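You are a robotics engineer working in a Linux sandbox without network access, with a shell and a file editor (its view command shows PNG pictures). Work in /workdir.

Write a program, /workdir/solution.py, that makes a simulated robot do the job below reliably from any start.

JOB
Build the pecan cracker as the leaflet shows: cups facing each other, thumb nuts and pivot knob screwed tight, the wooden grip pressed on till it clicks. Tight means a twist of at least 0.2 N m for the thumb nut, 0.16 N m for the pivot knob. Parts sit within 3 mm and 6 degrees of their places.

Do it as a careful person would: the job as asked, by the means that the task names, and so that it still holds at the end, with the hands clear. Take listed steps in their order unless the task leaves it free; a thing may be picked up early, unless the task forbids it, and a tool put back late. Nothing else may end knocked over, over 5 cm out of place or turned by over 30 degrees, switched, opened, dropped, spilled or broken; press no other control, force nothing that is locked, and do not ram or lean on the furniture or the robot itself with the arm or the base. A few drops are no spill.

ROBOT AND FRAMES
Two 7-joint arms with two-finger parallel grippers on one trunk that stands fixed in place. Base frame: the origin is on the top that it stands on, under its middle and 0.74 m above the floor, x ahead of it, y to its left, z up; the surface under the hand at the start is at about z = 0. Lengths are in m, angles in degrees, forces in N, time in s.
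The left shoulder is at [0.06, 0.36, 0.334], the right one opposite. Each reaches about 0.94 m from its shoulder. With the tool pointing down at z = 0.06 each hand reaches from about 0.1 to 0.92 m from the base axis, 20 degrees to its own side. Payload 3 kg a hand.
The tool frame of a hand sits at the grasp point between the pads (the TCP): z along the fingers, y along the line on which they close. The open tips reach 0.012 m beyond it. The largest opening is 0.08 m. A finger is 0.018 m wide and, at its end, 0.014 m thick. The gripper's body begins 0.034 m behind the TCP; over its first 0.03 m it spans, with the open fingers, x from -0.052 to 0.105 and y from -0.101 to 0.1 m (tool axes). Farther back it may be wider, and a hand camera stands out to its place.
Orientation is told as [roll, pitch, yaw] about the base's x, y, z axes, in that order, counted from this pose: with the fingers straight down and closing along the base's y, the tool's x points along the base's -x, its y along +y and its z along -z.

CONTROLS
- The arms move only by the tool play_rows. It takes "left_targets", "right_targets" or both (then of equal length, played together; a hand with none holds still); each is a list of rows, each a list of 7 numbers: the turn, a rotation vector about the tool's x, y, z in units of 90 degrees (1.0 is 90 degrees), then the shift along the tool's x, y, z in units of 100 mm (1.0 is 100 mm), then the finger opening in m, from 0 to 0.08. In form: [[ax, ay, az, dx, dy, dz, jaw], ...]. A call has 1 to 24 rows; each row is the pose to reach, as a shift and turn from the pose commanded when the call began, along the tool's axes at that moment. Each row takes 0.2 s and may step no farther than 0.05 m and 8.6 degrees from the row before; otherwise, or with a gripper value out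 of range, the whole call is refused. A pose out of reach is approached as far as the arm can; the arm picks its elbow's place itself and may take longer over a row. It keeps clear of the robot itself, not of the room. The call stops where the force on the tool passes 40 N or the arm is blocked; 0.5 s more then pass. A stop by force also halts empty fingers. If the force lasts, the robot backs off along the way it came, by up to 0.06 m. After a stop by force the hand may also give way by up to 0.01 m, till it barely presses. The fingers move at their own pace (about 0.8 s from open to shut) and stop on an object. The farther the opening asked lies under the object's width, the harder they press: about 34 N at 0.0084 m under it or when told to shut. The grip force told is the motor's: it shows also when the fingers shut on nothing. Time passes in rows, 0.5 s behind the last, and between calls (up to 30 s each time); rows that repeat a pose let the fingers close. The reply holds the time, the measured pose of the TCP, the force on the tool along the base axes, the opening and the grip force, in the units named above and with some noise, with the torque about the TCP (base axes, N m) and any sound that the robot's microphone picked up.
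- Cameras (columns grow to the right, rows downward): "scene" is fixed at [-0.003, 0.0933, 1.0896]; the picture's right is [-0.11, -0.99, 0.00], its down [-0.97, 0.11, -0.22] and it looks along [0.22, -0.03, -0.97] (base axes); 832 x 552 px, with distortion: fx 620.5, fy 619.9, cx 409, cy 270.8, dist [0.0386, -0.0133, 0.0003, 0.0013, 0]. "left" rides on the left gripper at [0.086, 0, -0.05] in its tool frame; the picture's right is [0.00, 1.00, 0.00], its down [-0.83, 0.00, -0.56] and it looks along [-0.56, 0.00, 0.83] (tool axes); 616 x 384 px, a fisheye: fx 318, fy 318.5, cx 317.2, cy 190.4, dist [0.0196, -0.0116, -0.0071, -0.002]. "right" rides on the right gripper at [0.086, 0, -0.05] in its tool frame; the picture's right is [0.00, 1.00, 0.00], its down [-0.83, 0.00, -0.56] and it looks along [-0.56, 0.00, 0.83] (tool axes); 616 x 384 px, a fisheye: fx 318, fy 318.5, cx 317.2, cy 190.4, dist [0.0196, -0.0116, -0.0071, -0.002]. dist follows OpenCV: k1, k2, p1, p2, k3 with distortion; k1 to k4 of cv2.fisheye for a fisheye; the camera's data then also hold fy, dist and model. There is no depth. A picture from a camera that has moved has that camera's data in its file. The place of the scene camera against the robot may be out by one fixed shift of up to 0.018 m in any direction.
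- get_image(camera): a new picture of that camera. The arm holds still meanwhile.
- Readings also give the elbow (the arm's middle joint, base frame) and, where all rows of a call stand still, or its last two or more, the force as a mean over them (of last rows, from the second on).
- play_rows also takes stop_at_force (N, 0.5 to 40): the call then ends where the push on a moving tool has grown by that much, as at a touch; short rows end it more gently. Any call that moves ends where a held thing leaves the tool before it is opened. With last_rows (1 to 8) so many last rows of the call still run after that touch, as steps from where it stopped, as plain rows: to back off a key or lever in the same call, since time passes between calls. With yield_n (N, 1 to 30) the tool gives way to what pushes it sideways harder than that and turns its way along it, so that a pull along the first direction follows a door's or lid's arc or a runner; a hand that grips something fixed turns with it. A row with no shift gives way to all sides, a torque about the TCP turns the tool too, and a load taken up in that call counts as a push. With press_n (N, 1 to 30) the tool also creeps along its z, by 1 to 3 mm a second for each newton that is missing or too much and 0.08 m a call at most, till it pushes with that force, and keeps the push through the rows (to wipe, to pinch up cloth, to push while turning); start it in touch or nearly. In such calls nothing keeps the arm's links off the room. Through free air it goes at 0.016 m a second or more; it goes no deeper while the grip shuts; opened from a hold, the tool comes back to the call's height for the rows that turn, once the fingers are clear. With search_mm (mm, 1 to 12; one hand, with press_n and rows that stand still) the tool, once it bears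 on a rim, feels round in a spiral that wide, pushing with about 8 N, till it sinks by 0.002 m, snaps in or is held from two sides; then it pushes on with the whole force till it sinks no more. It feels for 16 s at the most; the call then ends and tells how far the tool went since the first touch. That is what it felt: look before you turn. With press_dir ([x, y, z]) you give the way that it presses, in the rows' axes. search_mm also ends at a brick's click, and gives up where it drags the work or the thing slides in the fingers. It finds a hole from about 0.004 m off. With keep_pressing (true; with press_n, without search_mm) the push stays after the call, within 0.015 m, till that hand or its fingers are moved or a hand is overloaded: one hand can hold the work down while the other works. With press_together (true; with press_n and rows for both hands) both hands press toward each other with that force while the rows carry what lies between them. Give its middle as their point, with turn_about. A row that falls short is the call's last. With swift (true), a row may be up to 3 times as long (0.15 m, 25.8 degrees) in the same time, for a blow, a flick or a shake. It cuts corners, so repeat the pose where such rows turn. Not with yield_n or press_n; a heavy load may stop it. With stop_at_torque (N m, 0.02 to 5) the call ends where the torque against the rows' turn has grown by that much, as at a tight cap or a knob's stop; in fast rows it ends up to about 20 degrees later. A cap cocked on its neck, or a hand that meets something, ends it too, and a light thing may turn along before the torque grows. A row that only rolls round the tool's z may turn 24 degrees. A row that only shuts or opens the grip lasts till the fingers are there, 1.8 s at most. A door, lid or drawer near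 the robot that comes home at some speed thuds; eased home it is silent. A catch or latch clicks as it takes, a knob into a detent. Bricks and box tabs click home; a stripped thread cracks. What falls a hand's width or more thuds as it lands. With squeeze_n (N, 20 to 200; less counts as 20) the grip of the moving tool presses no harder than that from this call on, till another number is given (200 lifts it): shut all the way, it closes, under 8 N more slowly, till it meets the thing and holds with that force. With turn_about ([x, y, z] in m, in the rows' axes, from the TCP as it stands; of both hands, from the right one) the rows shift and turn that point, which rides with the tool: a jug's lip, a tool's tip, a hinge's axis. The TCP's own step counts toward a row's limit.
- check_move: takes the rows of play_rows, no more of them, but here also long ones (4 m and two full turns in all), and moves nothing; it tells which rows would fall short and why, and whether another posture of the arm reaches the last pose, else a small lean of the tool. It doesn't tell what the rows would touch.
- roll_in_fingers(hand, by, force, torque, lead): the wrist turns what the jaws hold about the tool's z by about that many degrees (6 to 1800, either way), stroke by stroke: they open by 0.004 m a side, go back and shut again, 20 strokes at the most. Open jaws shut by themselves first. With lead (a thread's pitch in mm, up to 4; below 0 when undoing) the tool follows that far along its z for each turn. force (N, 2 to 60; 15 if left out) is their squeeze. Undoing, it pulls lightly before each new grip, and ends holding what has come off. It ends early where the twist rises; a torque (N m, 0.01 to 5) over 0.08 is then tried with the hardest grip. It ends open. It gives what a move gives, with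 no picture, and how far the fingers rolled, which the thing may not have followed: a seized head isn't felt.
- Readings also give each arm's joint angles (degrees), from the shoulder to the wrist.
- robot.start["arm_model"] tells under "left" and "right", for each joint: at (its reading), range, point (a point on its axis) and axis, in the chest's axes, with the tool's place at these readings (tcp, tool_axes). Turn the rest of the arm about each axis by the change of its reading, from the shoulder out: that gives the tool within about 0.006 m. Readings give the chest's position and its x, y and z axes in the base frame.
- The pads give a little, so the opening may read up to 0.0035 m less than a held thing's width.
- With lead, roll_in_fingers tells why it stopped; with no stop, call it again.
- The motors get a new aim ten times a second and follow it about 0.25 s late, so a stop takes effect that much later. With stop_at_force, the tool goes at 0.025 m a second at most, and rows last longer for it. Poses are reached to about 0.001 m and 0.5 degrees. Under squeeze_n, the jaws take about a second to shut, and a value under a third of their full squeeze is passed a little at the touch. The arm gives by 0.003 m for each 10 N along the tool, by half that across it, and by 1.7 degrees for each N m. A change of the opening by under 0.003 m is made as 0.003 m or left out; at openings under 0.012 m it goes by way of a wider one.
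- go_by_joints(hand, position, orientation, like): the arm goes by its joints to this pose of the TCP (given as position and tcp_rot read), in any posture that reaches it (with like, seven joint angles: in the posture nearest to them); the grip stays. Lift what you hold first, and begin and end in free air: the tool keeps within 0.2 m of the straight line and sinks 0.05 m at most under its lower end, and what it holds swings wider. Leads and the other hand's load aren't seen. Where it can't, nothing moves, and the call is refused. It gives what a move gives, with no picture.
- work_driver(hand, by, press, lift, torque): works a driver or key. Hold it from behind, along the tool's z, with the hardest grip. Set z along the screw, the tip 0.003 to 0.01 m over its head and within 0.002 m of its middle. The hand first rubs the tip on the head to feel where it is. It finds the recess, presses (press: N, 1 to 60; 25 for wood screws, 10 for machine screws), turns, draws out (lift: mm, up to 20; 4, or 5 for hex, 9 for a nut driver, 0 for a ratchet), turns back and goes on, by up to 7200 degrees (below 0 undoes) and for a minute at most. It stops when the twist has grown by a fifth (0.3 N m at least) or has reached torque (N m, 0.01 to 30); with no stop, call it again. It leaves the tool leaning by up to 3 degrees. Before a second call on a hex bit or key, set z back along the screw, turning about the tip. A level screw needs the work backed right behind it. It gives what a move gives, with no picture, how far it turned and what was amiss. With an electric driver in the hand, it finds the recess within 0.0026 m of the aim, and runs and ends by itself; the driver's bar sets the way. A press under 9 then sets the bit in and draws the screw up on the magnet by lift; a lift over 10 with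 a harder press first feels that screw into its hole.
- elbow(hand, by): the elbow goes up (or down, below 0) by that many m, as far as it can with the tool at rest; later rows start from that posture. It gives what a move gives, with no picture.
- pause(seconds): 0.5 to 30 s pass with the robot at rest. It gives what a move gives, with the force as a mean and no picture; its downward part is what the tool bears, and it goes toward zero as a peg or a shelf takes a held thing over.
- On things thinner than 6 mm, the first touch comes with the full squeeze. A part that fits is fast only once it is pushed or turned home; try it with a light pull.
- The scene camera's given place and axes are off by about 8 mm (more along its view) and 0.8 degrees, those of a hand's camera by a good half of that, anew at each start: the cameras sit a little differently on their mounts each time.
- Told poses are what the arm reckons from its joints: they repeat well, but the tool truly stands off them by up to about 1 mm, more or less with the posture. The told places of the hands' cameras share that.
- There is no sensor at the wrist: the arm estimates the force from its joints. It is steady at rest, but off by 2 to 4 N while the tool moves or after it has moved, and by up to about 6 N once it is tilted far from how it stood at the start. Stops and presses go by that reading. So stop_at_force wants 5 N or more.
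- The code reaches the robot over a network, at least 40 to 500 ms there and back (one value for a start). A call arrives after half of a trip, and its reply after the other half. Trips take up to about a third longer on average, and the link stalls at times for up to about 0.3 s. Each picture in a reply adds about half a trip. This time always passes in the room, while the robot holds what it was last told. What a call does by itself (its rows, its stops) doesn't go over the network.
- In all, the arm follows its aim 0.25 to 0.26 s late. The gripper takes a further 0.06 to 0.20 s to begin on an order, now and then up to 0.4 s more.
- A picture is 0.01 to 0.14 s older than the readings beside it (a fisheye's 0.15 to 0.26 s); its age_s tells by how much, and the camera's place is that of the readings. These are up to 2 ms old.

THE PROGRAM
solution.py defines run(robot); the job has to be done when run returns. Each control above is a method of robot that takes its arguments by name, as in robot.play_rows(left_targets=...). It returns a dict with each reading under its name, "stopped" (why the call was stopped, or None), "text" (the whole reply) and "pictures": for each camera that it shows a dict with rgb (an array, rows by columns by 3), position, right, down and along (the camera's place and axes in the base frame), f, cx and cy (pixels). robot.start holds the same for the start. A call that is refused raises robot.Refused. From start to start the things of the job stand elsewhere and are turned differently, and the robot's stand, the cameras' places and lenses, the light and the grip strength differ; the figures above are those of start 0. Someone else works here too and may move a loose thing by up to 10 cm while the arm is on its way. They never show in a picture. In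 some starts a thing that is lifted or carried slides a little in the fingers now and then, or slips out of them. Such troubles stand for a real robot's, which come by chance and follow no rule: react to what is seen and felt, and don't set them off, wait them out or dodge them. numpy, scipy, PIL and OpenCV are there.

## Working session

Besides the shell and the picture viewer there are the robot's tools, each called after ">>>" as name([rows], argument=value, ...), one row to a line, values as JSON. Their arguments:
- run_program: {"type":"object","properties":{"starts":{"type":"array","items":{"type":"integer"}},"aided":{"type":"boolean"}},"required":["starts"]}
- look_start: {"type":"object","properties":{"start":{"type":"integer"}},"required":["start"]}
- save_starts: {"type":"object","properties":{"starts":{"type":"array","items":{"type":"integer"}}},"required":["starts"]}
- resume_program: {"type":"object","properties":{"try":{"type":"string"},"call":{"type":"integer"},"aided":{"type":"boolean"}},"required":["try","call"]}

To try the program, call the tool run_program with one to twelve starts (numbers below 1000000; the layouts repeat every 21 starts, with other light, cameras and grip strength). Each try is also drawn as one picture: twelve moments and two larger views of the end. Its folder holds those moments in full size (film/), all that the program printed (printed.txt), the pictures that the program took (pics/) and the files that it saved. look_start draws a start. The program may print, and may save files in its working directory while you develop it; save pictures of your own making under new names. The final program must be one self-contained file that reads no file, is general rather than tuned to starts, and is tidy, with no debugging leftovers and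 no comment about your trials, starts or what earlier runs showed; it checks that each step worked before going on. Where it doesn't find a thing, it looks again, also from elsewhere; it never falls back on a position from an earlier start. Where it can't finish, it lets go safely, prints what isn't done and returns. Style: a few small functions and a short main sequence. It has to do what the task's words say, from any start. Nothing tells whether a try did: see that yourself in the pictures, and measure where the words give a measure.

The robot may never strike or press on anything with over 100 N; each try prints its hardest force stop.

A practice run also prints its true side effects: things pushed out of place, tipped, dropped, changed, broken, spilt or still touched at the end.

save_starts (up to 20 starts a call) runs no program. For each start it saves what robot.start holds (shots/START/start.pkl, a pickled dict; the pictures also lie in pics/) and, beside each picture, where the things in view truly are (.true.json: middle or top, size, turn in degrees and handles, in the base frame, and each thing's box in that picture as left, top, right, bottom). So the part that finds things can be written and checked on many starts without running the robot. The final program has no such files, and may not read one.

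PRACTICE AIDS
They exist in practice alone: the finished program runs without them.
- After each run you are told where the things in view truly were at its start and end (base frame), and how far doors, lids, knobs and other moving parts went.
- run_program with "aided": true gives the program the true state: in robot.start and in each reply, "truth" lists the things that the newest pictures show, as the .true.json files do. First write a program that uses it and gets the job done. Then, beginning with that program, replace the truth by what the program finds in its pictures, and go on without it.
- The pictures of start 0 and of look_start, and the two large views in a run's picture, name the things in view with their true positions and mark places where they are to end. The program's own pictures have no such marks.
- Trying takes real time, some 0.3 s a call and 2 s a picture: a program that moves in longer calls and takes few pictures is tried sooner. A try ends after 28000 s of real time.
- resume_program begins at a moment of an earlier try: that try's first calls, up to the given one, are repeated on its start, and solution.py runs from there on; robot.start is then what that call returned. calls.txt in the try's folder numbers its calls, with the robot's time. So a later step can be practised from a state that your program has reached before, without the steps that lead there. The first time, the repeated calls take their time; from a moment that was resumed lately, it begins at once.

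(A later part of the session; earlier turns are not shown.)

```bash
cd /workdir; cat src/d_arms.py src/e_room.py
```

```text
# ---------------------------------------------------------------- the arms

WALL = 0.75     # the arms keep this side of the wall behind the table


def hand_boxes(opening):
    """The middles and half sizes of the boxes that make up a hand, in its own frame."""
    w = opening / 2
    spans = [(-20, 20, -103, 103, -60, -34), (-28, 28, -103, 103, -107, -55), (-54, -28, -17, 17, -81, -42),
             (72, 113, -16, 16, -84, -47), (25, 85, -16, 16, -100, -68), (-48, 48, -92, 92, -145, -105)]
    for s in (-1, 1):
        spans += [(-9, 9, s * w, s * (w + 14), -6, 12), (-10, 10, s * w, s * (w + 20), -15, -6),
                  (-10.5, 10.5, s * w, s * (w + 26), -34, -15)]
    spans = np.reshape(spans, (-1, 3, 2)) * MM
    return spans.mean(2), abs(spans[..., 1] - spans[..., 0]) / 2


def gap_to_boxes(tools, boxes, balls):
    """For each tool pose, how far the boxes stay from the balls (x, y, z, radius)."""
    gaps = np.full(len(tools), 0.1)
    for i, tool in enumerate(tools):
        local = (balls[:, :3] - tool[:3, 3]) @ tool[:3, :3]
        near = norm(local - (0, 0, -0.06), axis=1) - balls[:, 3] < 0.2
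        if near.any():
            beyond = abs(local[near, None] - boxes[0]) - boxes[1]
            outside = norm(np.maximum(beyond, 0), axis=2) + np.minimum(beyond.max(2), 0)
            gaps[i] = (outside.min(1) - balls[near, 3]).min()
    return gaps


def lowest(tools, boxes):
    rise = tools[:, 2, :3]
    return tools[:, 2, 3] + (rise @ boxes[0].T - abs(rise) @ boxes[1].T).min(1)


def as_balls(points, radius=0):
    return np.c_[points, np.full(len(points), radius)]


def stand():
    """Balls that cover the arms' feet and the pole between them, with the margin that the robot keeps."""
    groups = [([lathe(0, 0, (0, 100), (50, 100), (90, 80)), box(-25, 0, 190, 50, 88, 112)], 2)]
    for y in (-360, 360):
        foot = np.stack([level(rectangle(19, y, 216, 170, 60), 18), level(rectangle(35, y, 166, 116, 55), 140)])
        groups += [([box(19, y, 226, 190, 0, 18, 45), foot], 29), ([rod(60, y, 116, 100, 400)], 25)]
    pole = as_balls(np.linspace((-0.01, 0, 0.11), (-0.17, 0, 0.9), 50), 0.024)
    return np.vstack([pole] + [as_balls(skin(solids, (8 + mm / 2) * MM), mm * MM) for solids, mm in groups])


class Arm:
    """One arm with its gripper and camera."""

    def __init__(self, robot, side):
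        self.robot, self.side, self.sign = robot, side, 1 if side == 'left' else -1
        model, chest = robot.start['arm_model'][side], np.array(robot.start['chest position'])
        self.zero, self.limits = np.array(model['at']), np.array(model['range']).T
        self.pivots, self.axes = model['point'] + chest, unit(np.array(model['axis']))
        self.home = pose(model['tcp'] + chest, Rotation.from_matrix(np.array(model['tool_axes']).T).as_matrix())
        self.shape = self.link_balls()
        self.mount, self.opening, self.load, self.held, self.snapped = np.eye(4), 80, None, None, False
        rest = hand_pose((0.42, 0.5 * self.sign, 0.42))
        self.rest = self.solve(rest[None], np.array(self.seeds(rest)[:1], float))[0][0]
        self.read(robot.start)

    def link_balls(self):
        """Balls along the links: the joint that carries each, its place and its radius."""
        shoulder, _, upper, elbow, wrist, _, flange = self.pivots
        axes, hub = self.axes, flange + 0.107 * -self.home[:3, 2]
        chains = [(1, shoulder - 0.07 * axes[1], shoulder + 0.07 * axes[1], 0.062), (2, shoulder, upper, 0.065),
                  (3, elbow - 0.06 * axes[3], elbow + 0.06 * axes[3], 0.062), (4, elbow, wrist, 0.07),
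                  (4, wrist - 0.075 * axes[5], wrist + 0.075 * axes[5], 0.057),
                  (5, hub + 0.04 * self.home[:3, 2], hub - 0.04 * self.home[:3, 2], 0.052)]
        return np.array([(joint, *point, radius) for joint, a, b, radius in chains
                         for point in np.linspace(a, b, 2 + int(norm(b - a) / 0.045))])

    def frames(self, q):
        """How each link has moved since the start, for each row of joint angles."""
        T = np.tile(np.eye(4), (len(q), 7, 1, 1))
        turns = np.radians(q - self.zero)[..., None] * self.axes
        T[..., :3, :3] = Rotation.from_rotvec(turns.reshape(-1, 3)).as_matrix().reshape(-1, 7, 3, 3)
        T[..., :3, 3] = self.pivots - (T[..., :3, :3] @ self.pivots[..., None])[..., 0]
        for joint in range(1, 7):
            T[:, joint] = T[:, joint - 1] @ T[:, joint]
        return T

    def tools(self, q):
        return self.frames(q)[:, 6] @ self.home

    def balls(self, q):
        T = self.frames(q)[:, self.shape[:, 0].astype(int)]
        middles = (T[..., :3, :3] @ self.shape[:, 1:4, None])[..., 0] + T[..., :3, 3]
        return np.concatenate([middles, 0 * middles[..., :1] + self.shape[:, 4:]], -1)

    def link_gaps(self, q, obstacles):
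        """For each posture, how far the links from the elbow on stay from the obstacles, the room and the shoulder."""
        tall, joints, gaps = obstacles[obstacles[:, 2] > 0.04], self.shape[:, 0], []
        for balls in self.balls(q):
            others, links = np.vstack([tall, balls[joints == 1] + (0, 0, 0, 0.02)]), balls[joints > 2]
            nearest = np.min([(cdist(links[:, :3], others[:, :3]) - others[:, 3]).min(1), links[:, 2] - 0.04,
                              WALL - links[:, 0]], 0)
            gaps.append((nearest - links[:, 3]).min())
        return np.array(gaps)

    def solve(self, goals, q):
        """Joint angles near q for each goal, and whether they reach it well within the joints' ranges."""
        low, high = self.limits + ((5,), (-5,))
        for step in range(25):
            T = self.frames(q)
            tools = T[:, 6] @ self.home
            twist = Rotation.from_matrix(goals[:, :3, :3] @ tools[:, :3, :3].transpose(0, 2, 1)).as_rotvec()
            error = np.c_[goals[:, :3, 3] - tools[:, :3, 3], 0.3 * twist]
            axes = (T[..., :3, :3] @ self.axes[..., None])[..., 0]
            pivots = (T[..., :3, :3] @ self.pivots[..., None])[..., 0] + T[..., :3, 3]
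            J = np.concatenate([np.cross(axes, tools[:, None, :3, 3] - pivots), 0.3 * axes], 2)
            J[:, :6] *= np.where((q[:, :6] <= low[:6]) | (q[:, :6] >= high[:6]), 0.1, 1)[..., None]
            change = J @ np.linalg.solve(J.transpose(0, 2, 1) @ J + 1e-4 * np.eye(6), error[..., None])
            change = np.degrees(change[..., 0])
            if step == 0:
                change = np.outer(np.degrees((twist * axes[:, 6]).sum(1)), np.arange(7) == 6)
            q = q + change * np.minimum(1, (25 if step else 180) / (abs(change).max(1, keepdims=True) + 1e-9))
            q[:, :6] = np.clip(q[:, :6], low[:6], high[:6])
        q[:, 6] = (q[:, 6] - self.limits[0, 6]) % 360 + self.limits[0, 6]
        return q, (norm(error, axis=1) < 0.5 * MM) & (q[:, 6] > low[6]) & (q[:, 6] < high[6])

    def seeds(self, goal):
        x, y, _ = goal[:3, 3] - 0.2 * goal[:3, 2] - self.pivots[0]
        bearing = np.degrees(np.arctan2(y, x)) * self.axes[0, 2]
        return [(bearing - swing, 25, swing, 120, roll, 60, -45)
                for swing, roll in ((0, 0), (40, 0), (-40, 0), (80, 0), (-80, 0), (0, 90), (0, -90))]

    def strain(self, q):
        """Grows as a posture gets awkward or nears the end of a joint's range."""
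        room = np.minimum(q - self.limits[0], self.limits[1] - q)
        return (np.exp(-(room - 5) / 8).sum(-1) + (q[..., 2] / 120) ** 2 + (q[..., 4] / 120) ** 2
                + np.exp(-(q[..., 3] - 35) / 10))

    def read(self, reply):
        get = lambda name: np.array(reply[f'{self.side}_{name}'])
        self.tool = pose(get('position')) @ turn('xyz', get('tcp_rot')) @ DOWN
        self.q, self.width = get('joint angles'), get('width') / MM
        self.twist = -get('wrist_torque') @ self.tool[:3, 2]
        self.snapped |= 'heard: snap' in reply.get('text', '')
        if self.load and (self.width < 3 or 'left the tool' in (reply['stopped'] or '')):
            T = self.tool @ self.held
            self.load.pose, self.load = pose(-apply(T, self.load.model.corners)[:, 2].min() * UP) @ T, None
            raise Trouble('it slipped out of the fingers')
        return reply

    def call(self, control, **arguments):
        try:
            return self.read(getattr(self.robot, control)(**arguments))
        except self.robot.Refused as refusal:
            raise Trouble(f'{control} was refused: {refusal}') from None

    def rows(self, goal, step):
        """Rows along the straight way to the goal, at most step mm apart."""
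        way = inv(self.tool) @ goal
        twist = Rotation.from_matrix(way[:3, :3]).as_rotvec(degrees=True)
        count = np.clip(np.ceil(max(norm(way[:3, 3]) / MM / step, norm(twist) / 7)), 1, 24)
        return [[*(t * twist / 90).tolist(), *(t * way[:3, 3] * 10).tolist(), self.opening * MM]
                for t in np.arange(1, count + 1) / count]

    def play(self, rows, **options):
        return self.call('play_rows', **{f'{self.side}_targets': rows}, **options)

    def follow(self, rows, **options):
        """Plays the rows, and returns whether they ran in full."""
        reply = self.play(rows, **options)
        return not reply['stopped'] and 'out of reach' not in reply['text']

    def slide(self, goal, step=20, **options):
        return self.follow(self.rows(goal, step), **options)

    def move(self, goal, within=2, step=20, **options):
        """Goes straight to the goal, and corrects until it is within so many mm."""
        for _ in range(4):
            reply = self.play(self.rows(goal, step), **options)
            if reply['stopped']:
                raise Trouble('the hand met something')
            miss = norm(self.tool[:3, 3] - goal[:3, 3]) / MM
            if miss < within or 'out of reach' in reply['text']:
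                break
        if miss > 2:
            raise Trouble('the hand does not reach there')

    def jaws(self, opening):
        self.opening = float(np.clip(opening, 0, 80))
        self.play(self.rows(self.tool, 1))

    def roll(self, degrees, step=23, **options):
        """Turns the hand about its fingers, clockwise if positive."""
        turns = np.linspace(0, degrees, 2 + int(abs(degrees) / step))[1:]
        if not self.follow([[0, 0, a / 90, 0, 0, 0, self.opening * MM] for a in turns], **options):
            raise Trouble('the hand cannot turn')

    def swing(self, q):
        """Goes to the posture by the joints; where that is refused, the tool follows the same path in rows."""
        path = self.tools(np.linspace(self.q, q, 2 + int(abs(q - self.q).max() / 20)))
        orientation = Rotation.from_matrix((path[-1] @ DOWN)[:3, :3]).as_euler('xyz', degrees=True)
        try:
            reply = self.read(self.robot.go_by_joints(hand=self.side, position=path[-1, :3, 3].tolist(),
                                                      orientation=orientation.tolist(), like=q.tolist()))
        except self.robot.Refused:
            for goal in path[1:]:
                self.move(goal)
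        else:
            if reply['stopped']:
                raise Trouble('the arm was stopped')

    def gaps(self, q, obstacles):
        """For each posture, how far the arm, the hand and its load stay from the obstacles and the table."""
        tools = self.tools(q)
        bodies = [(tools, hand_boxes(self.width))]
        if self.load:
            model = self.load.model
            bodies.append((tools @ self.held, (model.middle[None], np.ptp(model.points, 0)[None] / 2)))
        return np.min([self.link_gaps(q, obstacles) + 0.005]
                      + [np.minimum(gap_to_boxes(*body, obstacles), lowest(*body)) for body in bodies], 0)

    def look(self):
        self.call('pause', seconds=0.5)
        return View(self.robot.get_image(camera=self.side)['pictures'][self.side], self)
# ---------------------------------------------------------------- getting about

@dataclass
class Way:
    """A tool pose with an opening (mm), and the posture q from which an arm goes straight down to it."""
    arm: Arm
    goal: np.ndarray
    opening: float = 80
    cost: float = 0
    hold: object = None
    q: np.ndarray = None

    def likeness(self, other):
        off = inv(self.goal) @ other.goal
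        return (self.arm is other.arm) * np.exp(-norm(off[:3, 3]) / 0.03 - angle(off) / 35)


def cheapest(ways):
    return sorted(ways, key=lambda way: way.cost)


def price(ways):
    return min([50] + [way.cost for way in ways])


def is_clear(arm, a, b, obstacles):
    """Whether the arm can swing from posture a to b, with room that grows away from both."""
    q = np.linspace(a, b, 3 + int(abs(b - a).max() / 4))
    points = arm.tools(q)[:, :3, 3]
    straight = np.linspace(points[0], points[-1], 30)
    if cdist(points, straight).min(1).max() > 0.17 or points[:, 2].min() < points[[0, -1], 2].min() - 0.04:
        return False
    gaps = arm.gaps(q, obstacles)
    ends = gaps[[0, -1]] - 0.2 * abs(gaps[[0, -1]]) + 0.05 * cdist(points, points[[0, -1]])
    return (gaps >= np.minimum(0.02, ends.min(1))).all()


def way_out(arm, q, obstacles):
    """Postures that lead from q, step by step, to where there is more room."""
    steps = 0.04 * unit(np.array(list(itertools.product((-1, 0, 1), (-1, 0, 1), (0, 1)))))
    trail = [q]
    for _ in range(10):
        tool = arm.tools(trail[-1][None])[0]
        near, reached = arm.solve(np.array([pose(step) @ tool for step in steps]), np.tile(trail[-1], (len(steps), 1)))
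        near = near[reached & (abs(near - trail[-1]).max(1) < 30)]
        best = near[np.argsort(-arm.gaps(near, obstacles))] if len(near) else []
        trail += list(itertools.islice((b for b in best if is_clear(arm, trail[-1], b, obstacles)), 1))
        if arm.gaps(trail[-1][None], obstacles) > 0.05:
            break
    return trail


def drawn_in(a, b, share=0.5):
    """A high posture near the shoulder, on the way between two others."""
    return np.r_[(a[0] + a[2] + b[0] + b[2]) / 2, -10, 0, 135, 0, 55, a[6] + share * (b[6] - a[6])]


def detours(arm, a, b):
    """Lists of postures to pass between a and b: none, then higher and wider ones."""
    ends = np.array([a, b])
    yield []
    for height in (0.2, 0.33):
        tools = arm.tools(ends)
        tools[:, 2, 3] = np.maximum(tools[:, 2, 3], height)
        raised, reached = arm.solve(tools, ends)
        first, last = np.where(reached[:, None], raised, ends)
        yield from ([first], [last], [first, last])
        for hub in (drawn_in(first, last, share) for share in (0.5, 0, 1)):
            yield from ([hub], [first, hub], [hub, last], [first, hub, last])


def wanderings(arm, out, back, obstacles):
    """Routes that join two trees of random free swings, grown from the ends of both trails."""
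    random, trees = np.random.default_rng(0), ([out], [back])
    for side in (0, 1) * 150:
        end = trees[side][0][-1]
        aim = (end + drawn_in(end, trees[1 - side][0][-1])) / 2 + random.normal(size=7) * (35, 25, 30, 25, 50, 30, 50)
        aim = np.clip(aim, *(arm.limits + ((10,), (-10,))))
        trail = min(trees[side], key=lambda trail: norm(trail[-1] - aim))
        step = trail[-1] + (aim - trail[-1]) * min(1, 40 / abs(aim - trail[-1]).max())
        if arm.gaps(step[None], obstacles) > 0.03 and is_clear(arm, trail[-1], step, obstacles):
            trees[side].append(trail + [step])
            for other in sorted(trees[1 - side], key=lambda trail: norm(trail[-1] - step))[:2]:
                if is_clear(arm, step, other[-1], obstacles):
                    yield (trees[side][-1] + other[::-1])[::1 - 2 * side]


def routes(arm, q, obstacles):
    """Lists of postures that lead the arm to q, the simplest first."""
    def joined(out, back, count):
        for via in itertools.islice(detours(arm, out[-1], back[-1]), count):
            if not via or arm.gaps(np.array(via), obstacles).min() > 0.015:
                yield out + via + back[::-1]

    if arm.gaps(arm.q[None], obstacles) > 0:
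        yield from joined([arm.q], [q], 4)
    out, back = (way_out(arm, end, obstacles) for end in (arm.q, q))
    yield from joined(out, back, None)
    yield from wanderings(arm, out, back, obstacles)


class Room:
    """The robot and what it knows of the things round it."""

    def __init__(self, robot):
        self.arms, self.stand, self.parts = [Arm(robot, side) for side in ('left', 'right')], stand(), kit()
        self.base = Thing('base', base_model(), 'green', ONE_WAY)
        self.leaflet = Thing('leaflet', leaflet_model(), 'white', ONE_WAY)
        self.skins = {thing: skin(thing.model.solids, (16 if thing is self.leaflet else 6) * MM)
                      for thing in (self.base, self.leaflet, *self.parts)}
        self.tried, self.base_lost = [], False

    def other(self, arm):
        return self.arms[arm is self.arms[0]]

    def part(self, name):
        return next(part for part in self.parts if part.name == name)

    def seat(self, part):
        return self.base.pose @ part.seat

    def target(self, part):
        """The seat, shifted as far as the part's guide stands off its own."""
        seat = self.seat(part)
        if part.guide:
            guide = self.part(part.guide)
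            seat[:2, 3] = (guide.pose @ inv(guide.seat) @ part.seat)[:2, 3]
        return seat

    def fitted(self):
        return [part for part in self.parts if part.fitted]

    def set_base(self, T):
        for part in self.fitted():
            part.pose = T @ inv(self.base.pose) @ part.pose
        self.base.pose = T

    def gap_round(self, part):
        """How many mm a part lies from the nearest other thing."""
        return min(cdist(apply(part.pose, self.skins[part]), apply(thing.pose, points)).min()
                   for thing, points in self.skins.items() if thing is not part and thing.pose is not None) / MM

    def is_free(self, part, T):
        """Whether a part could have this pose, as far as no other thing is in its place."""
        core = apply(T, (self.skins[part] + part.model.middle) / 2)
        return all(thing.model.contains(apply(inv(thing.pose), core)).mean() < 0.7
                   for thing in self.skins if thing is not part and thing.pose is not None)

    def obstacles(self, arm, skip=None, parked=False):
        """Balls for everything that this arm has to keep off; the other arm as it stands, or parked."""
        other = self.other(arm)
        q = (other.rest if parked else other.q)[None]
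        hand = as_balls(apply(other.tools(q)[0], np.outer(np.linspace(0, -0.1, 3), UP)), 0.11)
        things = [as_balls(apply(thing.pose, points), 6 * MM * (thing is self.leaflet))
                  for thing, points in self.skins.items()
                  if thing.pose is not None and thing not in (skip, arm.load, other.load)]
        return np.vstack([self.stand, other.balls(q)[0] + (0, 0, 0, 0.015), hand, *things])

    def feasible(self, wishes, rise, margin, skip=None):
        """Those of an arm's ways that are open from rise mm above, with their postures, the best first."""
        arm = wishes[0].arm
        obstacles, free = self.obstacles(arm, skip, parked=True), []
        for way in wishes:
            boxes, gap = hand_boxes(way.opening), 100
            for height in np.linspace(0, rise, 1 + int(rise / 25)):
                if gap > margin:
                    gap = min(gap, gap_to_boxes([shift(z=height) @ way.goal], boxes, obstacles)[0] / MM)
            if gap > margin and lowest(way.goal[None], boxes) > 0.5 * MM:
                free.append(replace(way, cost=way.cost + 3 * np.exp((margin - gap) / 2)))
        if not free:
            return []
        seeds = np.array([arm.seeds(way.goal) for way in free], float)
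        which = np.repeat(np.arange(len(free)), seeds.shape[1])
        goals = np.array([way.goal for way in free])[which]
        low, reached = arm.solve(goals, seeds.reshape(-1, 7))
        high, reached_high = arm.solve(shift(z=rise) @ goals, low)
        strain = np.maximum(arm.strain(low), arm.strain(high))
        best = {}
        for i in sorted(np.flatnonzero(reached & reached_high & (abs(high - low).max(1) < 30)), key=strain.__getitem__):
            way = free[which[i]]
            if which[i] not in best or way.cost + strain[i] < best[which[i]].cost - 0.2:
                gap = arm.link_gaps(np.array([low[i], high[i]]), obstacles).min() / MM
                cost = way.cost + strain[i] + 2.5 * np.exp((12 - gap) / 10) + 5 * sum(map(way.likeness, self.tried))
                if gap > 5 and (which[i] not in best or cost < best[which[i]].cost):
                    best[which[i]] = replace(way, q=high[i], cost=cost)
        return cheapest(best.values())

    def travel(self, arm, q):
        obstacles = self.obstacles(arm)
        for route in routes(arm, q, obstacles):
            if all(is_clear(arm, a, b, obstacles) for a, b in zip(route, route[1:])):
                for posture in route:
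                    if abs(posture - arm.q).max() > 0.5:
                        arm.swing(posture)
                return
        raise Trouble('there is no free way for the arm')

    def park(self, arm):
        if abs(arm.q - arm.rest).max() > 10:
            self.travel(arm, arm.rest)

    def go(self, ways):
        """Takes the first of the ways that is open, and returns it."""
        trouble = Trouble('the place is out of reach')
        for _ in range(5):
            if not ways:
                break
            way = ways[0]
            self.park(self.other(way.arm))
            self.tried.append(way)
            try:
                self.travel(way.arm, way.q)
                return way
            except Trouble as error:
                trouble, ways = error, [other for other in ways if way.likeness(other) < 0.5]
        raise trouble

    def look_from(self, *wishes):
        """A picture from the best of the ways, given arm by arm, in a list that is empty if none is open."""
        try:
            way = self.go(cheapest([way for ways in wishes for way in self.feasible(ways, 0, 15)]))
        except Trouble:
            return []
        return [way.arm.look()]
```

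```bash
cd /workdir; cat src/f_find.py src/g_handle.py
```

```text
# ---------------------------------------------------------------- finding things

LOOKOUTS = [(0.46, 0.14, 0, 34), (0.25, 0.14, -20, 34), (0.14, 0.13, -55, 45), (0.29, 0.38, 0, 42),
            (0.22, 0.56, 40, 40), (0.48, 0.45, 0, 34)]
PLATE = Thing('plate', Model([box(0, 0, 279.6, 139.7, 22, 27)], spacing=4 * MM), 'green', TWO_WAYS)


def find_base(room):
    """Finds the base and the leaflet from high above."""
    views = []
    for count, (x, y) in enumerate(((0.44, 0.15), (0.44, -0.1), (0.35, -0.3), (0.35, 0.3))):
        views += room.look_from([Way(room.arms[y < -0.2], hand_pose((x, y, 0.36), 0, 22))])
        if count == 0 or not views:
            continue
        best = {}
        for thing in (room.base, room.leaflet):
            guesses = proposals(thing, thing.lying, views, 3)
            best[thing] = max((fit(thing, T, nearest(views, thing, T, 1), (6, 6, 5), (0, 0, 2), room.fitted())
                               for T in guesses[:1] + [guesses[0] @ turn('z', 180)] * (thing is room.base)),
                              key=lambda found: found[1])
        if min(support for _, support in best.values()) > 0.4:
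            room.set_base(shift(z=-best[room.base][0][2, 3] / MM) @ best[room.base][0])
            room.leaflet.pose = shift(z=-best[room.leaflet][0][2, 3] / MM) @ best[room.leaflet][0]
            return
    raise Trouble('the base or the leaflet is not to be seen')


def base_views(room, arm):
    """Pictures of the base from four sides."""
    views = []
    for k, quarter in enumerate((-90, 0, 90, 180)):
        point = apply(room.base.pose, (0.04 * (-1) ** (k // 2), 0, 0.14))
        x, y, _ = point - arm.pivots[0]
        yaw = np.degrees(np.arctan2(y, x)) - arm.sign * quarter
        steps = (0, 0, 0), (-0.03, 0, 0.03), (0.04, 0, 0.03), (0, -0.06 * arm.sign, 0.02)
        views += room.look_from([Way(arm, hand_pose(point + step, yaw), cost=rank) for rank, step in enumerate(steps)])
    return views


def table_views(room, arm, lookouts=LOOKOUTS, height=0.22):
    return [view for x, y, yaw, tilt in lookouts
            for view in room.look_from([Way(arm, hand_pose((x, arm.sign * y, height), arm.sign * yaw, tilt))])]


def close_views(room, point):
    """Two pictures of a point, from different sides."""
    point, views = np.r_[point[:2], np.clip(point[2] + 0.025, 0.03, 0.055)], []

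    def wish(arm, yaw, tilt, distance):
        goal = hand_pose(point, yaw, tilt) @ shift(x=-25, z=-distance)
        alike = sum(max(0, 75 - angle(inv(view.tool) @ goal)) for view in views)
        return Way(arm, goal, cost=10 * norm(arm.tool[:3, 3] - point) + angle(inv(arm.tool) @ goal) / 60
                   + alike / 10 + abs(tilt) / 15 + distance / 20)

    for _ in range(2):
        views += room.look_from(*([wish(arm, yaw, *stance) for yaw in range(0, 360, 20)
                                   for stance in ((0, 80), (0, 125), (30, 110), (-20, 110), (40, 170))] for arm in room.arms))
    return views


def calibrate(room, arm, views):
    """Fits the base's pose and the camera's mount to the views; returns the support."""
    spread = np.r_[spread_of((10, 10, 0), (0, 0, 3)), spread_of(8, 1)]
    for thing, pictures, reaches in ((PLATE, [view.stencil('green') for view in views], (30, 24, 16, 12, 8, 5, 3)),
                                     (room.base, views, (5, 4, 3, 2, 2))):
        x, support = align(thing, pictures, lambda view, x: inv(view.camera @ nudge(x[6:])) @ room.base.pose @ nudge(x),
                           spread, reaches=reaches, search=False)
        room.base.pose, arm.mount = room.base.pose @ nudge(x), arm.mount @ nudge(x[6:])
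    return support


def sightings(room, part, views, guesses, mm=(2, 2, 0.3), degrees=(0, 0, 4)):
    """The guesses fitted to the views: a list of (merit, pose), the best first."""
    others, found = [room.base] + room.fitted(), []
    for guess in guesses:
        close = nearest(views, part, guess)
        T, _ = fit(part, guess, close, mm, degrees, others)
        if room.is_free(part, T):
            found.append((merit_of(part, T, close, others), T))
    return sorted(found, key=lambda item: -item[0])


def spot(room, part, views):
    """Looks for a part that lies as it should."""
    found = sightings(room, part, views, proposals(part, part.lying, views, 6))
    part.pose = next((T for merit, T in found if merit > 0.5), None)


def spot_all(room, parts, views):
    """Finds loose parts; for those that these views miss it looks from higher up."""
    for part in parts:
        part.pose = None
    for part in parts:
        spot(room, part, views)
    missing = [part for part in parts if part.pose is None]
    if missing:
        views = views + [view for arm in room.arms for view in table_views(room, arm, height=0.3)]
        for part in missing:
            spot(room, part, views)


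def survey(room):
    """Calibrates both cameras and finds what lies on the table."""
    for arm in room.arms:
        arm.move(shift(-40, 0, 70) @ arm.tool)
    find_base(room)
    views = []
    for arm in room.arms:
        for attempt in range(3):
            close, wide = base_views(room, arm), table_views(room, arm)
            if len(close) > 2 and calibrate(room, arm, close + wide) > 0.5:
                break
            arm.mount = np.eye(4)
            find_base(room)
        else:
            raise Trouble('a camera could not be calibrated')
        views += wide
    room.leaflet.pose = fit(room.leaflet, room.leaflet.pose, views, (5, 5, 0), (0, 0, 1))[0]
    spot_all(room, room.parts, views)


def best_sighting(room, part, views, cells, guesses=()):
    """The merit and the pose of a part that may lie on any side, on the table or on the base, flat or aslant."""
    def merit(item):
        return item[0] - 0.03 * (part.lean(-item[1][2, :3]) > 5)

    guesses = list(guesses)
    for lying, height in itertools.product(part.rests(), (0, 27, 57)):
        guesses += [T for T in proposals(part, shift(z=height) @ lying, views, 3, cells)
                    if not height or (abs(apply(inv(room.base.pose) @ T, part.model.middle)) < (0.17, 0.1, 1)).all()]
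    found = sightings(room, part, views, guesses, (2, 2, 1.5))
    for count in (8, 3):
        found.sort(key=merit, reverse=True)
        found += [(value - 0.07, T) for value, T in sightings(room, part, views, [T for _, T in found[:count]], (3, 3, 7), 10)]
    return max(found, key=merit, default=(0, None))


def inspect(room, part, T, views):
    """Takes a close look at where the part is thought to be, and returns whether it is there."""
    for _ in range(3):
        point = apply(T, part.model.middle)
        views = close_views(room, point) + views
        merit, T = best_sighting(room, part, views, patch(point, 0.14), [T, room.seat(part)])
        if merit < 0.4:
            return False
        if norm(apply(T, part.model.middle) - point) < 0.03:
            break
    part.pose = T
    return True


def seek(room, part):
    """Looks for a part where it was last, and then from more and more places."""
    last, views = room.seat(part) if part.pose is None else part.pose, []
    if inspect(room, part, last, []):
        return
    places = [(arm, lookout, height) for height in (0.2, 0.3) for arm in room.arms for lookout in LOOKOUTS]
    places.sort(key=lambda p: norm((p[1][0] - 0.04, p[0].sign * p[1][1]) - last[:2, 3]) + 10 * p[2])
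    for count, (arm, lookout, height) in enumerate(places, 1):
        views += table_views(room, arm, [lookout], height)
        if count in (2, 5, 12, 24) and views:
            merit, T = best_sighting(room, part, views, patch(last[:3, 3], 0.12 * count))
            if merit > 0.3 and inspect(room, part, T, views):
                return
    raise Trouble('it is nowhere to be seen')


def check_base(room, views):
    """Fits the base anew, since it may have been pushed."""
    if not views:
        raise Trouble('the base cannot be looked at')
    for mm, degrees, enough in ((1.5, 0.7, 0.4), (8, 4, 0.33)):
        T, support = fit(room.base, room.base.pose, views, (mm, mm, 0.7), (0.05, 0.05, degrees), room.fitted())
        room.base_lost = support < enough
        if not room.base_lost:
            return room.set_base(T)
    raise Trouble('the base is not where it was')
# ---------------------------------------------------------------- planning grasps

HOVER = 65
LEANS = {0: 2, 15: 2, 30: 2, 45: 2, -15: 2, -25: 3, 50: 2, 54: 6, 57: 10}      # tilts, and how low the tips get, mm
TILTED = np.array([hand_pose((0, 0, 0), 0, tilt) for tilt in range(-45, 80, 3)])


@dataclass
class Hold:
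    """A way to take a part: the tool's pose in the part's frame, and the jaws' width on it."""
    tool: np.ndarray
    width: float
    cost: float = 0


def pinch_pose(x, y, tips, yaw, tilt):
    """The tool's pose with the lowest corners of the fingers at the height tips (all in mm)."""
    height = tips + 12 * np.cos(np.radians(tilt)) + 9 * abs(np.sin(np.radians(tilt)))
    return hand_pose(np.array([x, y, height]) * MM, yaw, tilt)


def fitting_holds(part):
    """The holds with which a part can go straight to its seat."""
    if part.lies_on_side():
        return [Hold(inv(part.lying) @ pinch_pose(*part.pinch, yaw, tilt), part.width)
                for yaw, tilt in ((0, 45), (0, 30), (180, -20), (180, -10))]
    return [Hold(pinch_pose(*part.pinch, yaw, 0), part.width) for yaw in part.yaws]


def landings(part, hold):
    """How a part in this hold can be put down, turned as far as may be to how it should lie: (cost, down) by cost."""
    downs = -TILTED[:, 2, :3] @ hold.tool[:3, :3].T
    downs = np.where(part.lean(downs)[:, None] < 5, part.righted(downs), downs)
    heights = ((part.model.corners - hold.tool[:3, 3]) @ downs.T).max(0)
    fall = np.maximum(0, -lowest(TILTED, hand_boxes(hold.width)) - heights) / MM
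    return sorted(zip(part.lean(downs) / 6 + fall / 2 + between(-TILTED[:, :3, 2], UP) / 100, downs), key=lambda item: item[0])


def rough_holds(part):
    """The holds that do for moving a part to a better place or turning it over, the surest first."""
    lying = part.squared()
    points = apply(lying, skin(part.model.solids, 1.5 * MM))
    middle, holds = points.mean(0) / MM, []
    heights = np.round([0, middle[2] - 10, points[:, 2].max() / MM - 12])
    leans = {(tilt, max(tips, least)) for tilt, least in LEANS.items() for tips in heights}
    for yaw, (tilt, tips) in itertools.product(range(0, 360, 15), sorted(leans)):
        tool, ahead = pinch_pose(*middle[:2], tips, yaw, tilt), turn('z', yaw)[:3, 0]
        x, y, z = apply(inv(tool), points).T / MM
        for along in np.r_[-72:-16:8, -16:16:2 if tilt > 45 else 8, 16:73:8]:
            steps = (np.outer(along + np.r_[0, -4, 4, 0, -11, 11], ahead) + np.outer([0, 0, 0, 2.5, 0, 0], UP)) @ tool[:3, :3]
            pads, *moved = (abs(x - steps[:, :1]) < 8.5) & (abs(z - 2 - steps[:, 2:]) < 9.5)
            if pads.sum() < 20:
                continue
            width, across = np.ptp(y[pads]), (y[pads].max() + y[pads].min()) / 2
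            # The jaws would squeeze out what is widest at the edge of the pads, and swing what they pinch at a point.
            losses = [width - np.ptp(y[pads & other]) if (pads & other).any() else 1 for other in moved]
            slant = max(*losses[:3], np.ptp(y[pads | moved[0] | moved[1]]) - width)
            if width < 76 and slant < 4.5:
                cost = (3 * slant + 0.2 * sum(losses[3:]) + np.hypot(along, across) / 15 + abs(tilt) / 30
                        + 60 / (np.ptp(x[pads]) * np.ptp(z[pads]) + 10) + 3 * (width < 12) + 2 * (width > 66))
                holds.append(Hold(inv(lying) @ pose(along * MM * ahead) @ tool @ shift(y=across), width, cost))
    if part.lean(part.down()) > 20 and holds:
        turning = np.array([landings(part, hold)[0][0] for hold in holds])
        turning -= np.clip((part.lean(part.down()) - 80) / 6, 0, turning.min())
        holds = [replace(hold, cost=hold.cost / 2 + extra) for hold, extra in zip(holds, turning)]
    return sorted(holds, key=lambda hold: hold.cost)


def dragging_holds(part):
    """The poses with the shut fingers just over the part."""
    lying = part.squared()
    points, holds = apply(lying, skin(part.model.solids, 1.5 * MM)) / MM, []
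    low, high = points[:, :2].min(0), points[:, :2].max(0)
    for share in [(0, 0)] if part.turns is ANY_WAY else itertools.product((-1, 0, 1), repeat=2):
        point = (low + high) / 2 + ((high - low) / 2 - 6) * share
        distances = norm(points[:, :2] - point, axis=1)
        for yaw, tilt in itertools.product(range(0, 360, 15), (0, -20, 25, 45) if distances.min() < 2 else ()):
            back = 12 * np.sin(np.radians(tilt)) - 9 * np.sign(tilt) * np.cos(np.radians(tilt))
            tool = pinch_pose(*point + back * turn('z', yaw)[:2, 0], points[distances < 16, 2].max() + 5, yaw, tilt)
            holds.append(Hold(inv(lying) @ tool, 0, abs(tilt) / 45 + norm(share)))
    return holds


def pick_ways(room, arm, part, holds):
    slacks = ((18, 0), (9, 1), (6, 3))[:3 if len(holds) < 10 else 2] if holds[0].width else ((0, 0),)
    return room.feasible([Way(arm, part.pose @ hold.tool, min(hold.width + slack, 80), hold.cost + cost, hold)
                          for hold in holds for slack, cost in slacks], HOVER, 1.3)


def screwing_pose(room, part, yaw):
    return hand_pose(apply(room.seat(part), (0, 0, 0.015)), yaw)


def open_yaws(room, arm, part):
    """For every fifth degree of yaw, whether the open hand has room round the part's seat."""
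    tools = [screwing_pose(room, part, yaw) for yaw in range(0, 360, 5)]
    return gap_to_boxes(tools, hand_boxes(part.width + 16), room.obstacles(arm, part, parked=True)) > MM


def free_turn(arm, yaws, tool, q, sense=1):
    """How many degrees the hand can roll within the open yaws and well within its last joint's range."""
    ends = (arm.limits[:, 6] - q[6]) * sense * np.sign(arm.axes[6] @ arm.home[:3, 2])
    turns = np.arange(5, ends.max() - 12, 5)
    free = yaws[np.rint((heading(tool @ DOWN) - sense * turns) / 5).astype(int) % 72]
    return 5 * max(0, int(np.cumprod(free).sum()) - 1)


def seat_ways(room, arm, part, hold, margin=1):
    ways = room.feasible([Way(arm, room.seat(part) @ other @ hold.tool, hold.width + 7, 0, other)
                          for other in part.turns], part.entry + 30, margin, skip=part)
    if part.pitch and ways:
        yaws = open_yaws(room, arm, part)
        for way in ways:
            way.cost += 200 / (20 + free_turn(arm, yaws, way.goal, way.q))
    return cheapest(ways)


def seating_holds(room, part, down):
    """For each arm, the holds with which it can fit the part that lies so, at the cost of doing so."""
    holds = {arm: [] for arm in room.arms}
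    turns = [turn('z', np.degrees(np.arctan2(down[1], down[0])))] if part.lies_on_side() else part.turns
    for arm, hold in itertools.product(room.arms, fitting_holds(part)):
        for seat in seat_ways(room, arm, part, hold)[:1]:
            holds[arm] += [Hold(other @ hold.tool, hold.width, seat.cost) for other in turns]
    return holds


def direct_ways(room, part, holds):
    """The ways to take the part by one of the seating holds, the best first."""
    return cheapest([way for arm in room.arms if holds[arm] for way in pick_ways(room, arm, part, holds[arm])])


def regrip_ways(room, part):
    """The ways to take hold of a part that stands on the base."""
    holds = ([Hold(pinch_pose(0, 0, 16, 0, 0), part.width)] if part.clicks else fitting_holds(part))
    holds = [Hold(other @ hold.tool, hold.width) for hold in holds for other in part.turns]
    return direct_ways(room, part, dict.fromkeys(room.arms, holds))


def rough_ways(room, part):
    holds, found = rough_holds(part), []
    for k in range(0, len(holds), 30):
        found += direct_ways(room, part, dict.fromkeys(room.arms, holds[k:k + 30]))
        if sum(way.cost < holds[k].cost + 3 for way in found) > 3:
            break
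    return cheapest(found)
```

```bash
cd /workdir; cat src/h_pick.py src/i_fit.py src/j_main.py
```

```text
# ---------------------------------------------------------------- handling parts

TOUCH = 8       # N
EASY = 3.5      # the cost of a way that needs no better one


def refind(room, part, views, mm, degrees):
    """Fits a part that stands where it was last seen, or nearly."""
    others = [room.base] + room.fitted()
    T, _ = fit(part, part.pose, views, (mm, mm, 0.5), (0, 0, degrees), others)
    if support_of(part, T, views[-1:], others) < 0.35:
        raise Trouble('it is not where it was')
    part.pose = T


def approach(room, part, ways):
    """Brings a hand to the part by the first way that is open; returns that way and a view from over the part."""
    way = room.go(ways)
    way.arm.jaws(way.opening)
    view = way.arm.look()
    refind(room, part, [view], 4, 5)
    for height in (HOVER - 8, 0):
        way.arm.move(shift(z=height) @ part.pose @ way.hold.tool, step=4, stop_at_force=TOUCH)
    return way, view


def pick(room, part, ways):
    """Takes the part, and returns the arm that has it."""
    way, view = approach(room, part, ways)
    arm, hold = way.arm, way.hold
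    refind(room, part, [view, arm.look()], 1.5, 1.5)
    arm.move(part.pose @ hold.tool, 0.7, stop_at_force=TOUCH)
    arm.jaws(0)
    if not -4.5 < arm.width - hold.width < 3:
        raise Trouble('the fingers did not close on it')
    held = inv(arm.tool) @ part.pose
    arm.load, arm.held = part, shift(y=-apply(held, hold.tool[:3, 3])[1] / MM) @ held
    arm.held = inv(arm.tool) @ fit(part, arm.tool @ arm.held, [arm.look()], (0.3, 0.5, 0.2), (0.2, 0.2, 1),
                                   frame=arm.tool)[0]
    return arm


def lift(arm, mm):
    if not arm.slide(shift(z=mm) @ arm.tool):
        raise Trouble('it is stuck')


def check_hold(arm, view):
    """Finds how the load sits in the fingers, in which it may have slid or turned; returns the support."""
    expected, best = arm.tool @ arm.held, -1
    for mm, degrees, gain in ((0.2, 0.2, 0), (3, 0.3, 0.08), (3, 5, 0.07), (6, 15, 0.1)):
        T, support = fit(arm.load, expected, [view], (mm, min(mm, 0.4), mm), (0.3, degrees, min(degrees, 0.7)),
                         frame=arm.tool @ shift(z=5))
        if support > best + gain:
            arm.held, best = inv(arm.tool) @ T if support > 0.35 else arm.held, support
    return best


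def let_go(arm, rise, slack=7):
    part, arm.load = arm.load, None
    if part:
        part.pose = arm.tool @ arm.held
    if arm.opening == 0:
        arm.jaws(arm.width + slack + 1)
    arm.move(shift(z=rise) @ arm.tool, step=8)


def spare_places(room, part):
    """Points of the table, well apart, that are free, easy to reach and not far from the part; the best first."""
    points = np.array([(x, y, 0) for x in np.arange(0.16, 0.6, 0.02) for y in np.arange(-0.48, 0.49, 0.02)])
    taken = np.vstack([room.stand[room.stand[:, 2] < 0.15, :3]]
                      + [apply(thing.pose, skin) for thing, skin in room.skins.items()
                         if thing is not part and thing.pose is not None])
    gaps = cdist(points[:, :2], taken[:, :2]).min(1) - norm(part.model.points - part.model.middle, axis=1).max()
    shoulders = cdist(points[:, :2], [arm.pivots[0, :2] for arm in room.arms]).min(1)
    cost = 0.5 * norm(points - part.middle(), axis=1) + 6 * np.maximum(0.06 - gaps, 0) + 3 * np.maximum(0.34 - shoulders, 0)
    due = next(other for other in room.parts if other is part or not other.fitted)
    if due is not part and due.pose is not None:
        cost += 5 * np.maximum(0.25 - norm(points - due.middle(), axis=1), 0)
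    for _ in range(16):
        point = points[cost.argmin()]
        cost[norm(points - point, axis=1) < 0.07] = np.inf
        yield point


def spare_ways(room, arm, down):
    """Ways to put the load down, with this direction of its own downward, where it can be taken better."""
    part, was, found = arm.load, arm.load.pose, []
    holds, lying = seating_holds(room, part, down), part.model.resting(down)
    tool = lying @ inv(arm.held)
    rise = shift(z=max(0, 0.7 - lowest(tool[None], hand_boxes(arm.width + 10))[0] / MM))
    lying = turn('z', heading(arm.tool @ inv(tool))) @ lying
    for rank, point in enumerate(list(spare_places(room, part))):
        poses = {yaw: pose(point) @ turn('z', yaw) @ lying for yaw in range(-180, 180, 30)}
        spots = [Way(arm, rise @ T @ inv(arm.held), arm.width + 10, rank / 8 + abs(yaw) / 360, T) for yaw, T in poses.items()]
        for way in room.feasible(spots, HOVER, 8)[:2 if part.turns is ANY_WAY and abs(down[2]) > 0.9 else 8]:
            part.pose = way.hold
            if room.gap_round(part) > 8:
                onward = price(direct_ways(room, part, holds)) if part.lean(down) < 1 else 0
                found.append(replace(way, cost=way.cost + onward))
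        if sum(way.cost < EASY + rank / 2 for way in found) > 2:
            break
    part.pose = was
    return cheapest(found)


def set_aside(room, arm):
    """Puts the load down on a free place."""
    options = (spare_ways(room, arm, down) for _, down in landings(arm.load, Hold(inv(arm.held), arm.width))[:15:3])
    part, way = arm.load, room.go(next(filter(None, options), []))
    check_hold(arm, arm.look())
    goal = way.hold @ inv(arm.held)
    if lowest(goal[None], hand_boxes(arm.width + 10)) < 0.5 * MM or angle(inv(goal) @ way.goal) > 8:
        goal = way.goal
    if arm.slide(shift(z=30) @ goal, 4, stop_at_force=TOUCH):
        arm.slide(shift(z=-2) @ goal, 2, stop_at_force=TOUCH)
    let_go(arm, HOVER, 10)
    part.pose = way.hold


def drag(room, part, ways):
    """Draws a part that cannot be gripped into the open, under the tips of the shut fingers."""
    way = approach(room, part, ways)[0]
    arm, ends = way.arm, []
    obstacles, points = room.obstacles(arm, part), apply(part.pose, room.skins[part])
    for step in (turn('z', a)[:3, 0] * 0.08 for a in range(0, 360, 15)):
        gaps = [(cdist(points + share * step, obstacles[:, :3]) - obstacles[:, 3]).min() for share in (0.25, 0.5, 1)]
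        cost = 40 * norm(part.middle() + step - room.base.middle()) - 100 * np.minimum(gaps, 0.03).sum()
        ends.append(Way(arm, pose(step) @ arm.tool, 0, cost, pose(step)))
    for end in room.feasible(ends, 30, 1.5, part)[:1]:
        down = dict(press_n=4, press_dir=(-arm.tool[2, :3]).tolist())
        arm.play(arm.rows(arm.tool, 1) * 8, **down)
        arm.slide(end.hold @ arm.tool, 5, **down)
        part.pose = end.hold @ part.pose
    let_go(arm, 30)
    seek(room, part)


def relocate(room, part, ways):
    toppled = part.lean(part.down()) > 3
    arm = pick(room, part, ways)
    lift(arm, HOVER)
    set_aside(room, arm)
    if toppled:
        seek(room, part)


def blocker(room, part, cost):
    """A loose part without which this one could be taken for less than the cost."""
    loose = [other for other in room.parts if other is not part and other.pose is not None and not other.fitted
             and norm(other.middle() - part.middle()) < 0.2]
    poses, found = [other.pose for other in loose], None
    for other in sorted(loose, key=lambda other: norm(other.middle() - part.middle()))[:4]:
        other.pose = None
        if price(rough_ways(room, part)) < cost:
            found = other
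            break
    for other, T in zip(loose, poses):
        other.pose = T
    return found


def fetch(room, part):
    """Takes the part so that it can be fitted; if need be, it is first turned over or brought to a better place."""
    for hop in range(6):
        direct = direct_ways(room, part, seating_holds(room, part, part.down()))
        if price(direct) < EASY + 1 + 3 * hop or hop == 5:
            break
        rough, drags, other = rough_ways(room, part), [], None
        if min(price(rough), price(direct) - 2) > 2 * EASY:
            other = blocker(room, part, min(price(rough) - EASY, 4 * EASY))
            if apply(part.pose, part.model.corners)[:, 2].min() < 3 * MM:
                drags = direct_ways(room, part, dict.fromkeys(room.arms, dragging_holds(part)))
        if other and price(aside := rough_ways(room, other)) < min(price(rough), 4 * EASY):
            relocate(room, other, aside)
        elif price(drags) + 2 * EASY < min(price(direct), price(rough) + EASY - 1):
            drag(room, part, drags)
        elif price(rough) + EASY - 1 < price(direct):
            relocate(room, part, rough)
        else:
            break
    arm = pick(room, part, direct)
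    lift(arm, HOVER)
    return arm
# ---------------------------------------------------------------- fitting parts

def aim(room, arm):
    """Brings the load just over its guide, and returns the tool's pose for the seat."""
    part = arm.load
    way = room.go(seat_ways(room, arm, part, Hold(inv(arm.held), arm.width), -1))
    views = []
    for height in (4, 2):
        views.append(arm.look())
        if check_hold(arm, views[-1]) < 0.35 or angle(inv(way.goal) @ room.seat(part) @ way.hold @ inv(arm.held)) > 12:
            raise Trouble('it sits askew in the fingers')
        check_base(room, views)
        goal = room.target(part) @ way.hold @ inv(arm.held)
        arm.move(shift(z=part.entry + height) @ goal, 0.5, step=3, stop_at_force=TOUCH)
    return goal


def height_over(arm, goal):
    return (arm.tool[2, 3] - goal[2, 3]) / MM


def lower(arm, goal, below, step, force):
    """Goes down to so many mm below the goal, or until the push has grown by the force."""
    return arm.play(arm.rows(shift(z=-height_over(arm, goal) - below) @ arm.tool, step), stop_at_force=force)


def insert(arm, goal):
    """Lowers the load onto its guide; where it is stopped short, it feels for the way in."""
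    for leeway in (0, 0.4, 0.8):
        lower(arm, goal, 2, 1 if arm.load.pitch else 2, TOUCH)
        if height_over(arm, goal) < arm.load.short + leeway:
            return
        arm.play(arm.rows(arm.tool, 1), press_n=8, search_mm=3, press_dir=(-arm.tool[2, :3]).tolist())
    raise Trouble('it does not go in')


def settle(arm, mm):
    """Rubs the load to and fro under a light push, so that it drops in all round."""
    arm.play([[0, 0, 0, x * mm / 100, y * mm / 100, 0, 0] for x, y in ((1, 0), (-1, 0), (0, 1), (0, -1), (0, 0))
              for _ in range(4)], press_n=6)


def press_on(arm, goal):
    """Pushes the load home, harder each time, until it has clicked."""
    for force in (10, 16, 24, 34):
        if not arm.snapped:
            lower(arm, goal, force / 3, 1, force)


def centre(room, arm):
    """Shifts the seated load along the base to its very place."""
    part = arm.load
    goal = min((room.seat(part) @ other @ inv(arm.held) for other in part.turns), key=lambda T: angle(inv(T) @ arm.tool))
    goal = goal if part.turns is not ANY_WAY else pose((room.seat(part) - arm.tool @ arm.held)[:3, 3]) @ arm.tool
    arm.slide(shift(z=height_over(arm, goal)) @ goal, 1, stop_at_force=TOUCH)
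    return goal


def screw(room, arm, goal):
    """Turns the load down its thread, stroke by stroke, until the fingers slip on it and it proves tight."""
    part, needed = arm.load, 360 * height_over(arm, goal) / arm.load.pitch
    yaws = open_yaws(room, arm, part)

    def rewind(spare=0):
        arm.jaws(part.width + 6)
        arm.roll(spare - free_turn(arm, yaws, arm.tool, arm.q, -1))
        arm.move(screwing_pose(room, part, heading(arm.tool @ DOWN)), 1.2, stop_at_force=15)

    def stroke(most):
        rewind()
        degrees = min(most, free_turn(arm, yaws, arm.tool, arm.q))
        if degrees < 40:
            raise Trouble('there is no room to turn it')
        arm.jaws(0)
        if abs(arm.width - part.width) > 4.5:
            raise Trouble('it is not on its thread')
        arm.roll(degrees)
        return degrees

    turned = free_turn(arm, yaws, arm.tool, arm.q)
    arm.roll(turned, press_n=4)
    arm.load, part.pose = None, room.seat(part)
    while turned < needed + 1500:
        turned += stroke(360)
        if turned > needed + (-600 if arm.twist > 0.2 else 300):
            stroke(40)
            rewind(15)
            reply = arm.call('roll_in_fingers', hand=arm.side, by=45, force=60, torque=0.25, lead=part.pitch)
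            if 'torque asked for' in reply['text']:
                return
    raise Trouble('it does not get tight')


def measure(room, part):
    """Finds how a part sits at its seat: level and where it was left, unless the pictures clearly say otherwise."""
    seat, others = room.seat(part), [room.base] + room.fitted()
    views = close_views(room, apply(seat, part.model.middle))
    check_base(room, views)
    left = pose(part.pose[:3, 3]) @ turn('z', heading(part.pose))
    fits = [(fit(part, T, views, mm, degrees, others), doubt) for T, mm, degrees, doubt in
            ((left, (1, 1, 0.5), (0, 0, 1), 0), (left, 3, (0, 0, 3), 0.03), (left, 3, 4, 0.1), (seat, 4, (0, 0, 3), 0.1))]
    (T, _), _ = max(fits, key=lambda item: item[0][1] - item[1])
    if merit_of(part, T, views, others) < 0.35:
        raise Trouble('it is not at its seat')
    part.pose = shift(z=max(0, room.seat(part)[2, 3] - T[2, 3]) / MM) @ T


def is_caught(room, part):
    """Whether a part is down in its guide, on its thread or on its pin."""
    height = (part.middle() - apply(room.seat(part), part.model.middle))[2] / MM
    return (part.is_near(part.pose, room.seat(part), 18, 20) and between(part.down(), -UP) < 4
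            and -3 < height < (part.entry if part.pitch or part.clicks else 2))


def install(room, part):
    """Takes a part from wherever it is to its seat, makes it fast, and checks that it is there."""
    if part.pose is None:
        seek(room, part)
    again = is_caught(room, part)
    if again:
        arm = pick(room, part, regrip_ways(room, part))
        goal = centre(room, arm)
    else:
        arm = fetch(room, part)
        arm.snapped = False
        goal = aim(room, arm)
        insert(arm, goal)
    if part.pitch:
        screw(room, arm, goal)
    elif part.clicks:
        press_on(arm, goal)
        if not (arm.snapped or again):
            raise Trouble('it does not click')
        centre(room, arm)
    elif part.name == 'shell pan':
        settle(arm, 2)
        centre(room, arm)
    let_go(arm, part.entry + 30)
    measure(room, part)
    if not is_caught(room, part) or part.pose[2, 3] > room.seat(part)[2, 3] + 2.5 * MM:
        raise Trouble('it is not down in its seat')
    part.fitted = True
    true_up(room, part, False)


def stray(room, part):
    """How many mm a fitted part stands aside of its place, at its middle or where it is to guide another."""
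    points = [part.model.middle] + [(inv(part.seat) @ other.seat)[:3, 3] for other in room.parts if other.guide == part.name]
    return norm((apply(part.pose, points) - apply(room.seat(part), points))[:, :2], axis=1).max() / MM


def true_up(room, part, look=True):
    """Sets a fitted part right if it stands off its place."""
    if look:
        measure(room, part)
    for limit in (1.6, 1.9, 2.2, 2.8):
        if part.pitch or stray(room, part) < limit and part.is_near(part.pose, room.seat(part), 4, 4):
            return
        ways = regrip_ways(room, part)
        if not ways and part.is_near(part.pose, room.seat(part), 3, 5):
            return
        arm = pick(room, part, ways)
        centre(room, arm)
        let_go(arm, part.entry + 30)
        measure(room, part)
    raise Trouble('it stands off its place')
# ---------------------------------------------------------------- the job

def back_off(arm):
    """Raises a low hand; it keeps its load unless that is lost or stuck."""
    def rise():
        goal = shift(z=110 - arm.tool[2, 3] / MM) @ arm.tool
        return arm.tool[2, 3] > 0.1 or not arm.play(arm.rows(goal, 4), stop_at_force=12)['stopped']

    if arm.opening == 0 and (not arm.load or arm.load.fitted or not rise()):
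        let_go(arm, 0)
    rise()


def recover(room, part, thorough):
    """Gets the hands free after a trouble, and finds out anew where things are."""
    for arm in room.arms:
        back_off(arm)
    for arm in room.arms:
        if arm.load:
            set_aside(room, arm)
    if room.base_lost:
        find_base(room)
        check_base(room, base_views(room, room.arms[0]))
    if thorough:
        loose = [other for other in room.parts if other is not part and not other.fitted]
        spot_all(room, loose, [view for arm in room.arms for view in table_views(room, arm)])
    seek(room, part)
    part.fitted &= is_caught(room, part)


def make_sure(room, part):
    """Fits a part, or sets it right if it is fitted; after a trouble it tries again."""
    for attempt in range(9):
        try:
            if attempt:
                recover(room, part, attempt % 3 == 0)
            (true_up if part.fitted else install)(room, part)
            room.tried = []
            return
        except Trouble as error:
            trouble = Trouble(f'{part.name}: {error}')
            print(trouble)
    raise trouble


def leave(room):
    """Puts down what the hands still hold, and takes them clear of the work."""
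    for arm in room.arms:
        try:
            back_off(arm)
            if arm.load:
                set_aside(room, arm)
            room.park(arm)
        except Trouble as trouble:
            print(f'The {arm.side} hand stays where it is: {trouble}.')


def run(robot):
    room = Room(robot)
    try:
        survey(room)
        for part in room.parts:
            for name in part.needs:
                make_sure(room, room.part(name))
            make_sure(room, part)
    except Trouble as trouble:
        print(f'Stopped at {trouble}. Not fitted:', ', '.join(part.name for part in room.parts if not part.fitted))
    leave(room)
```

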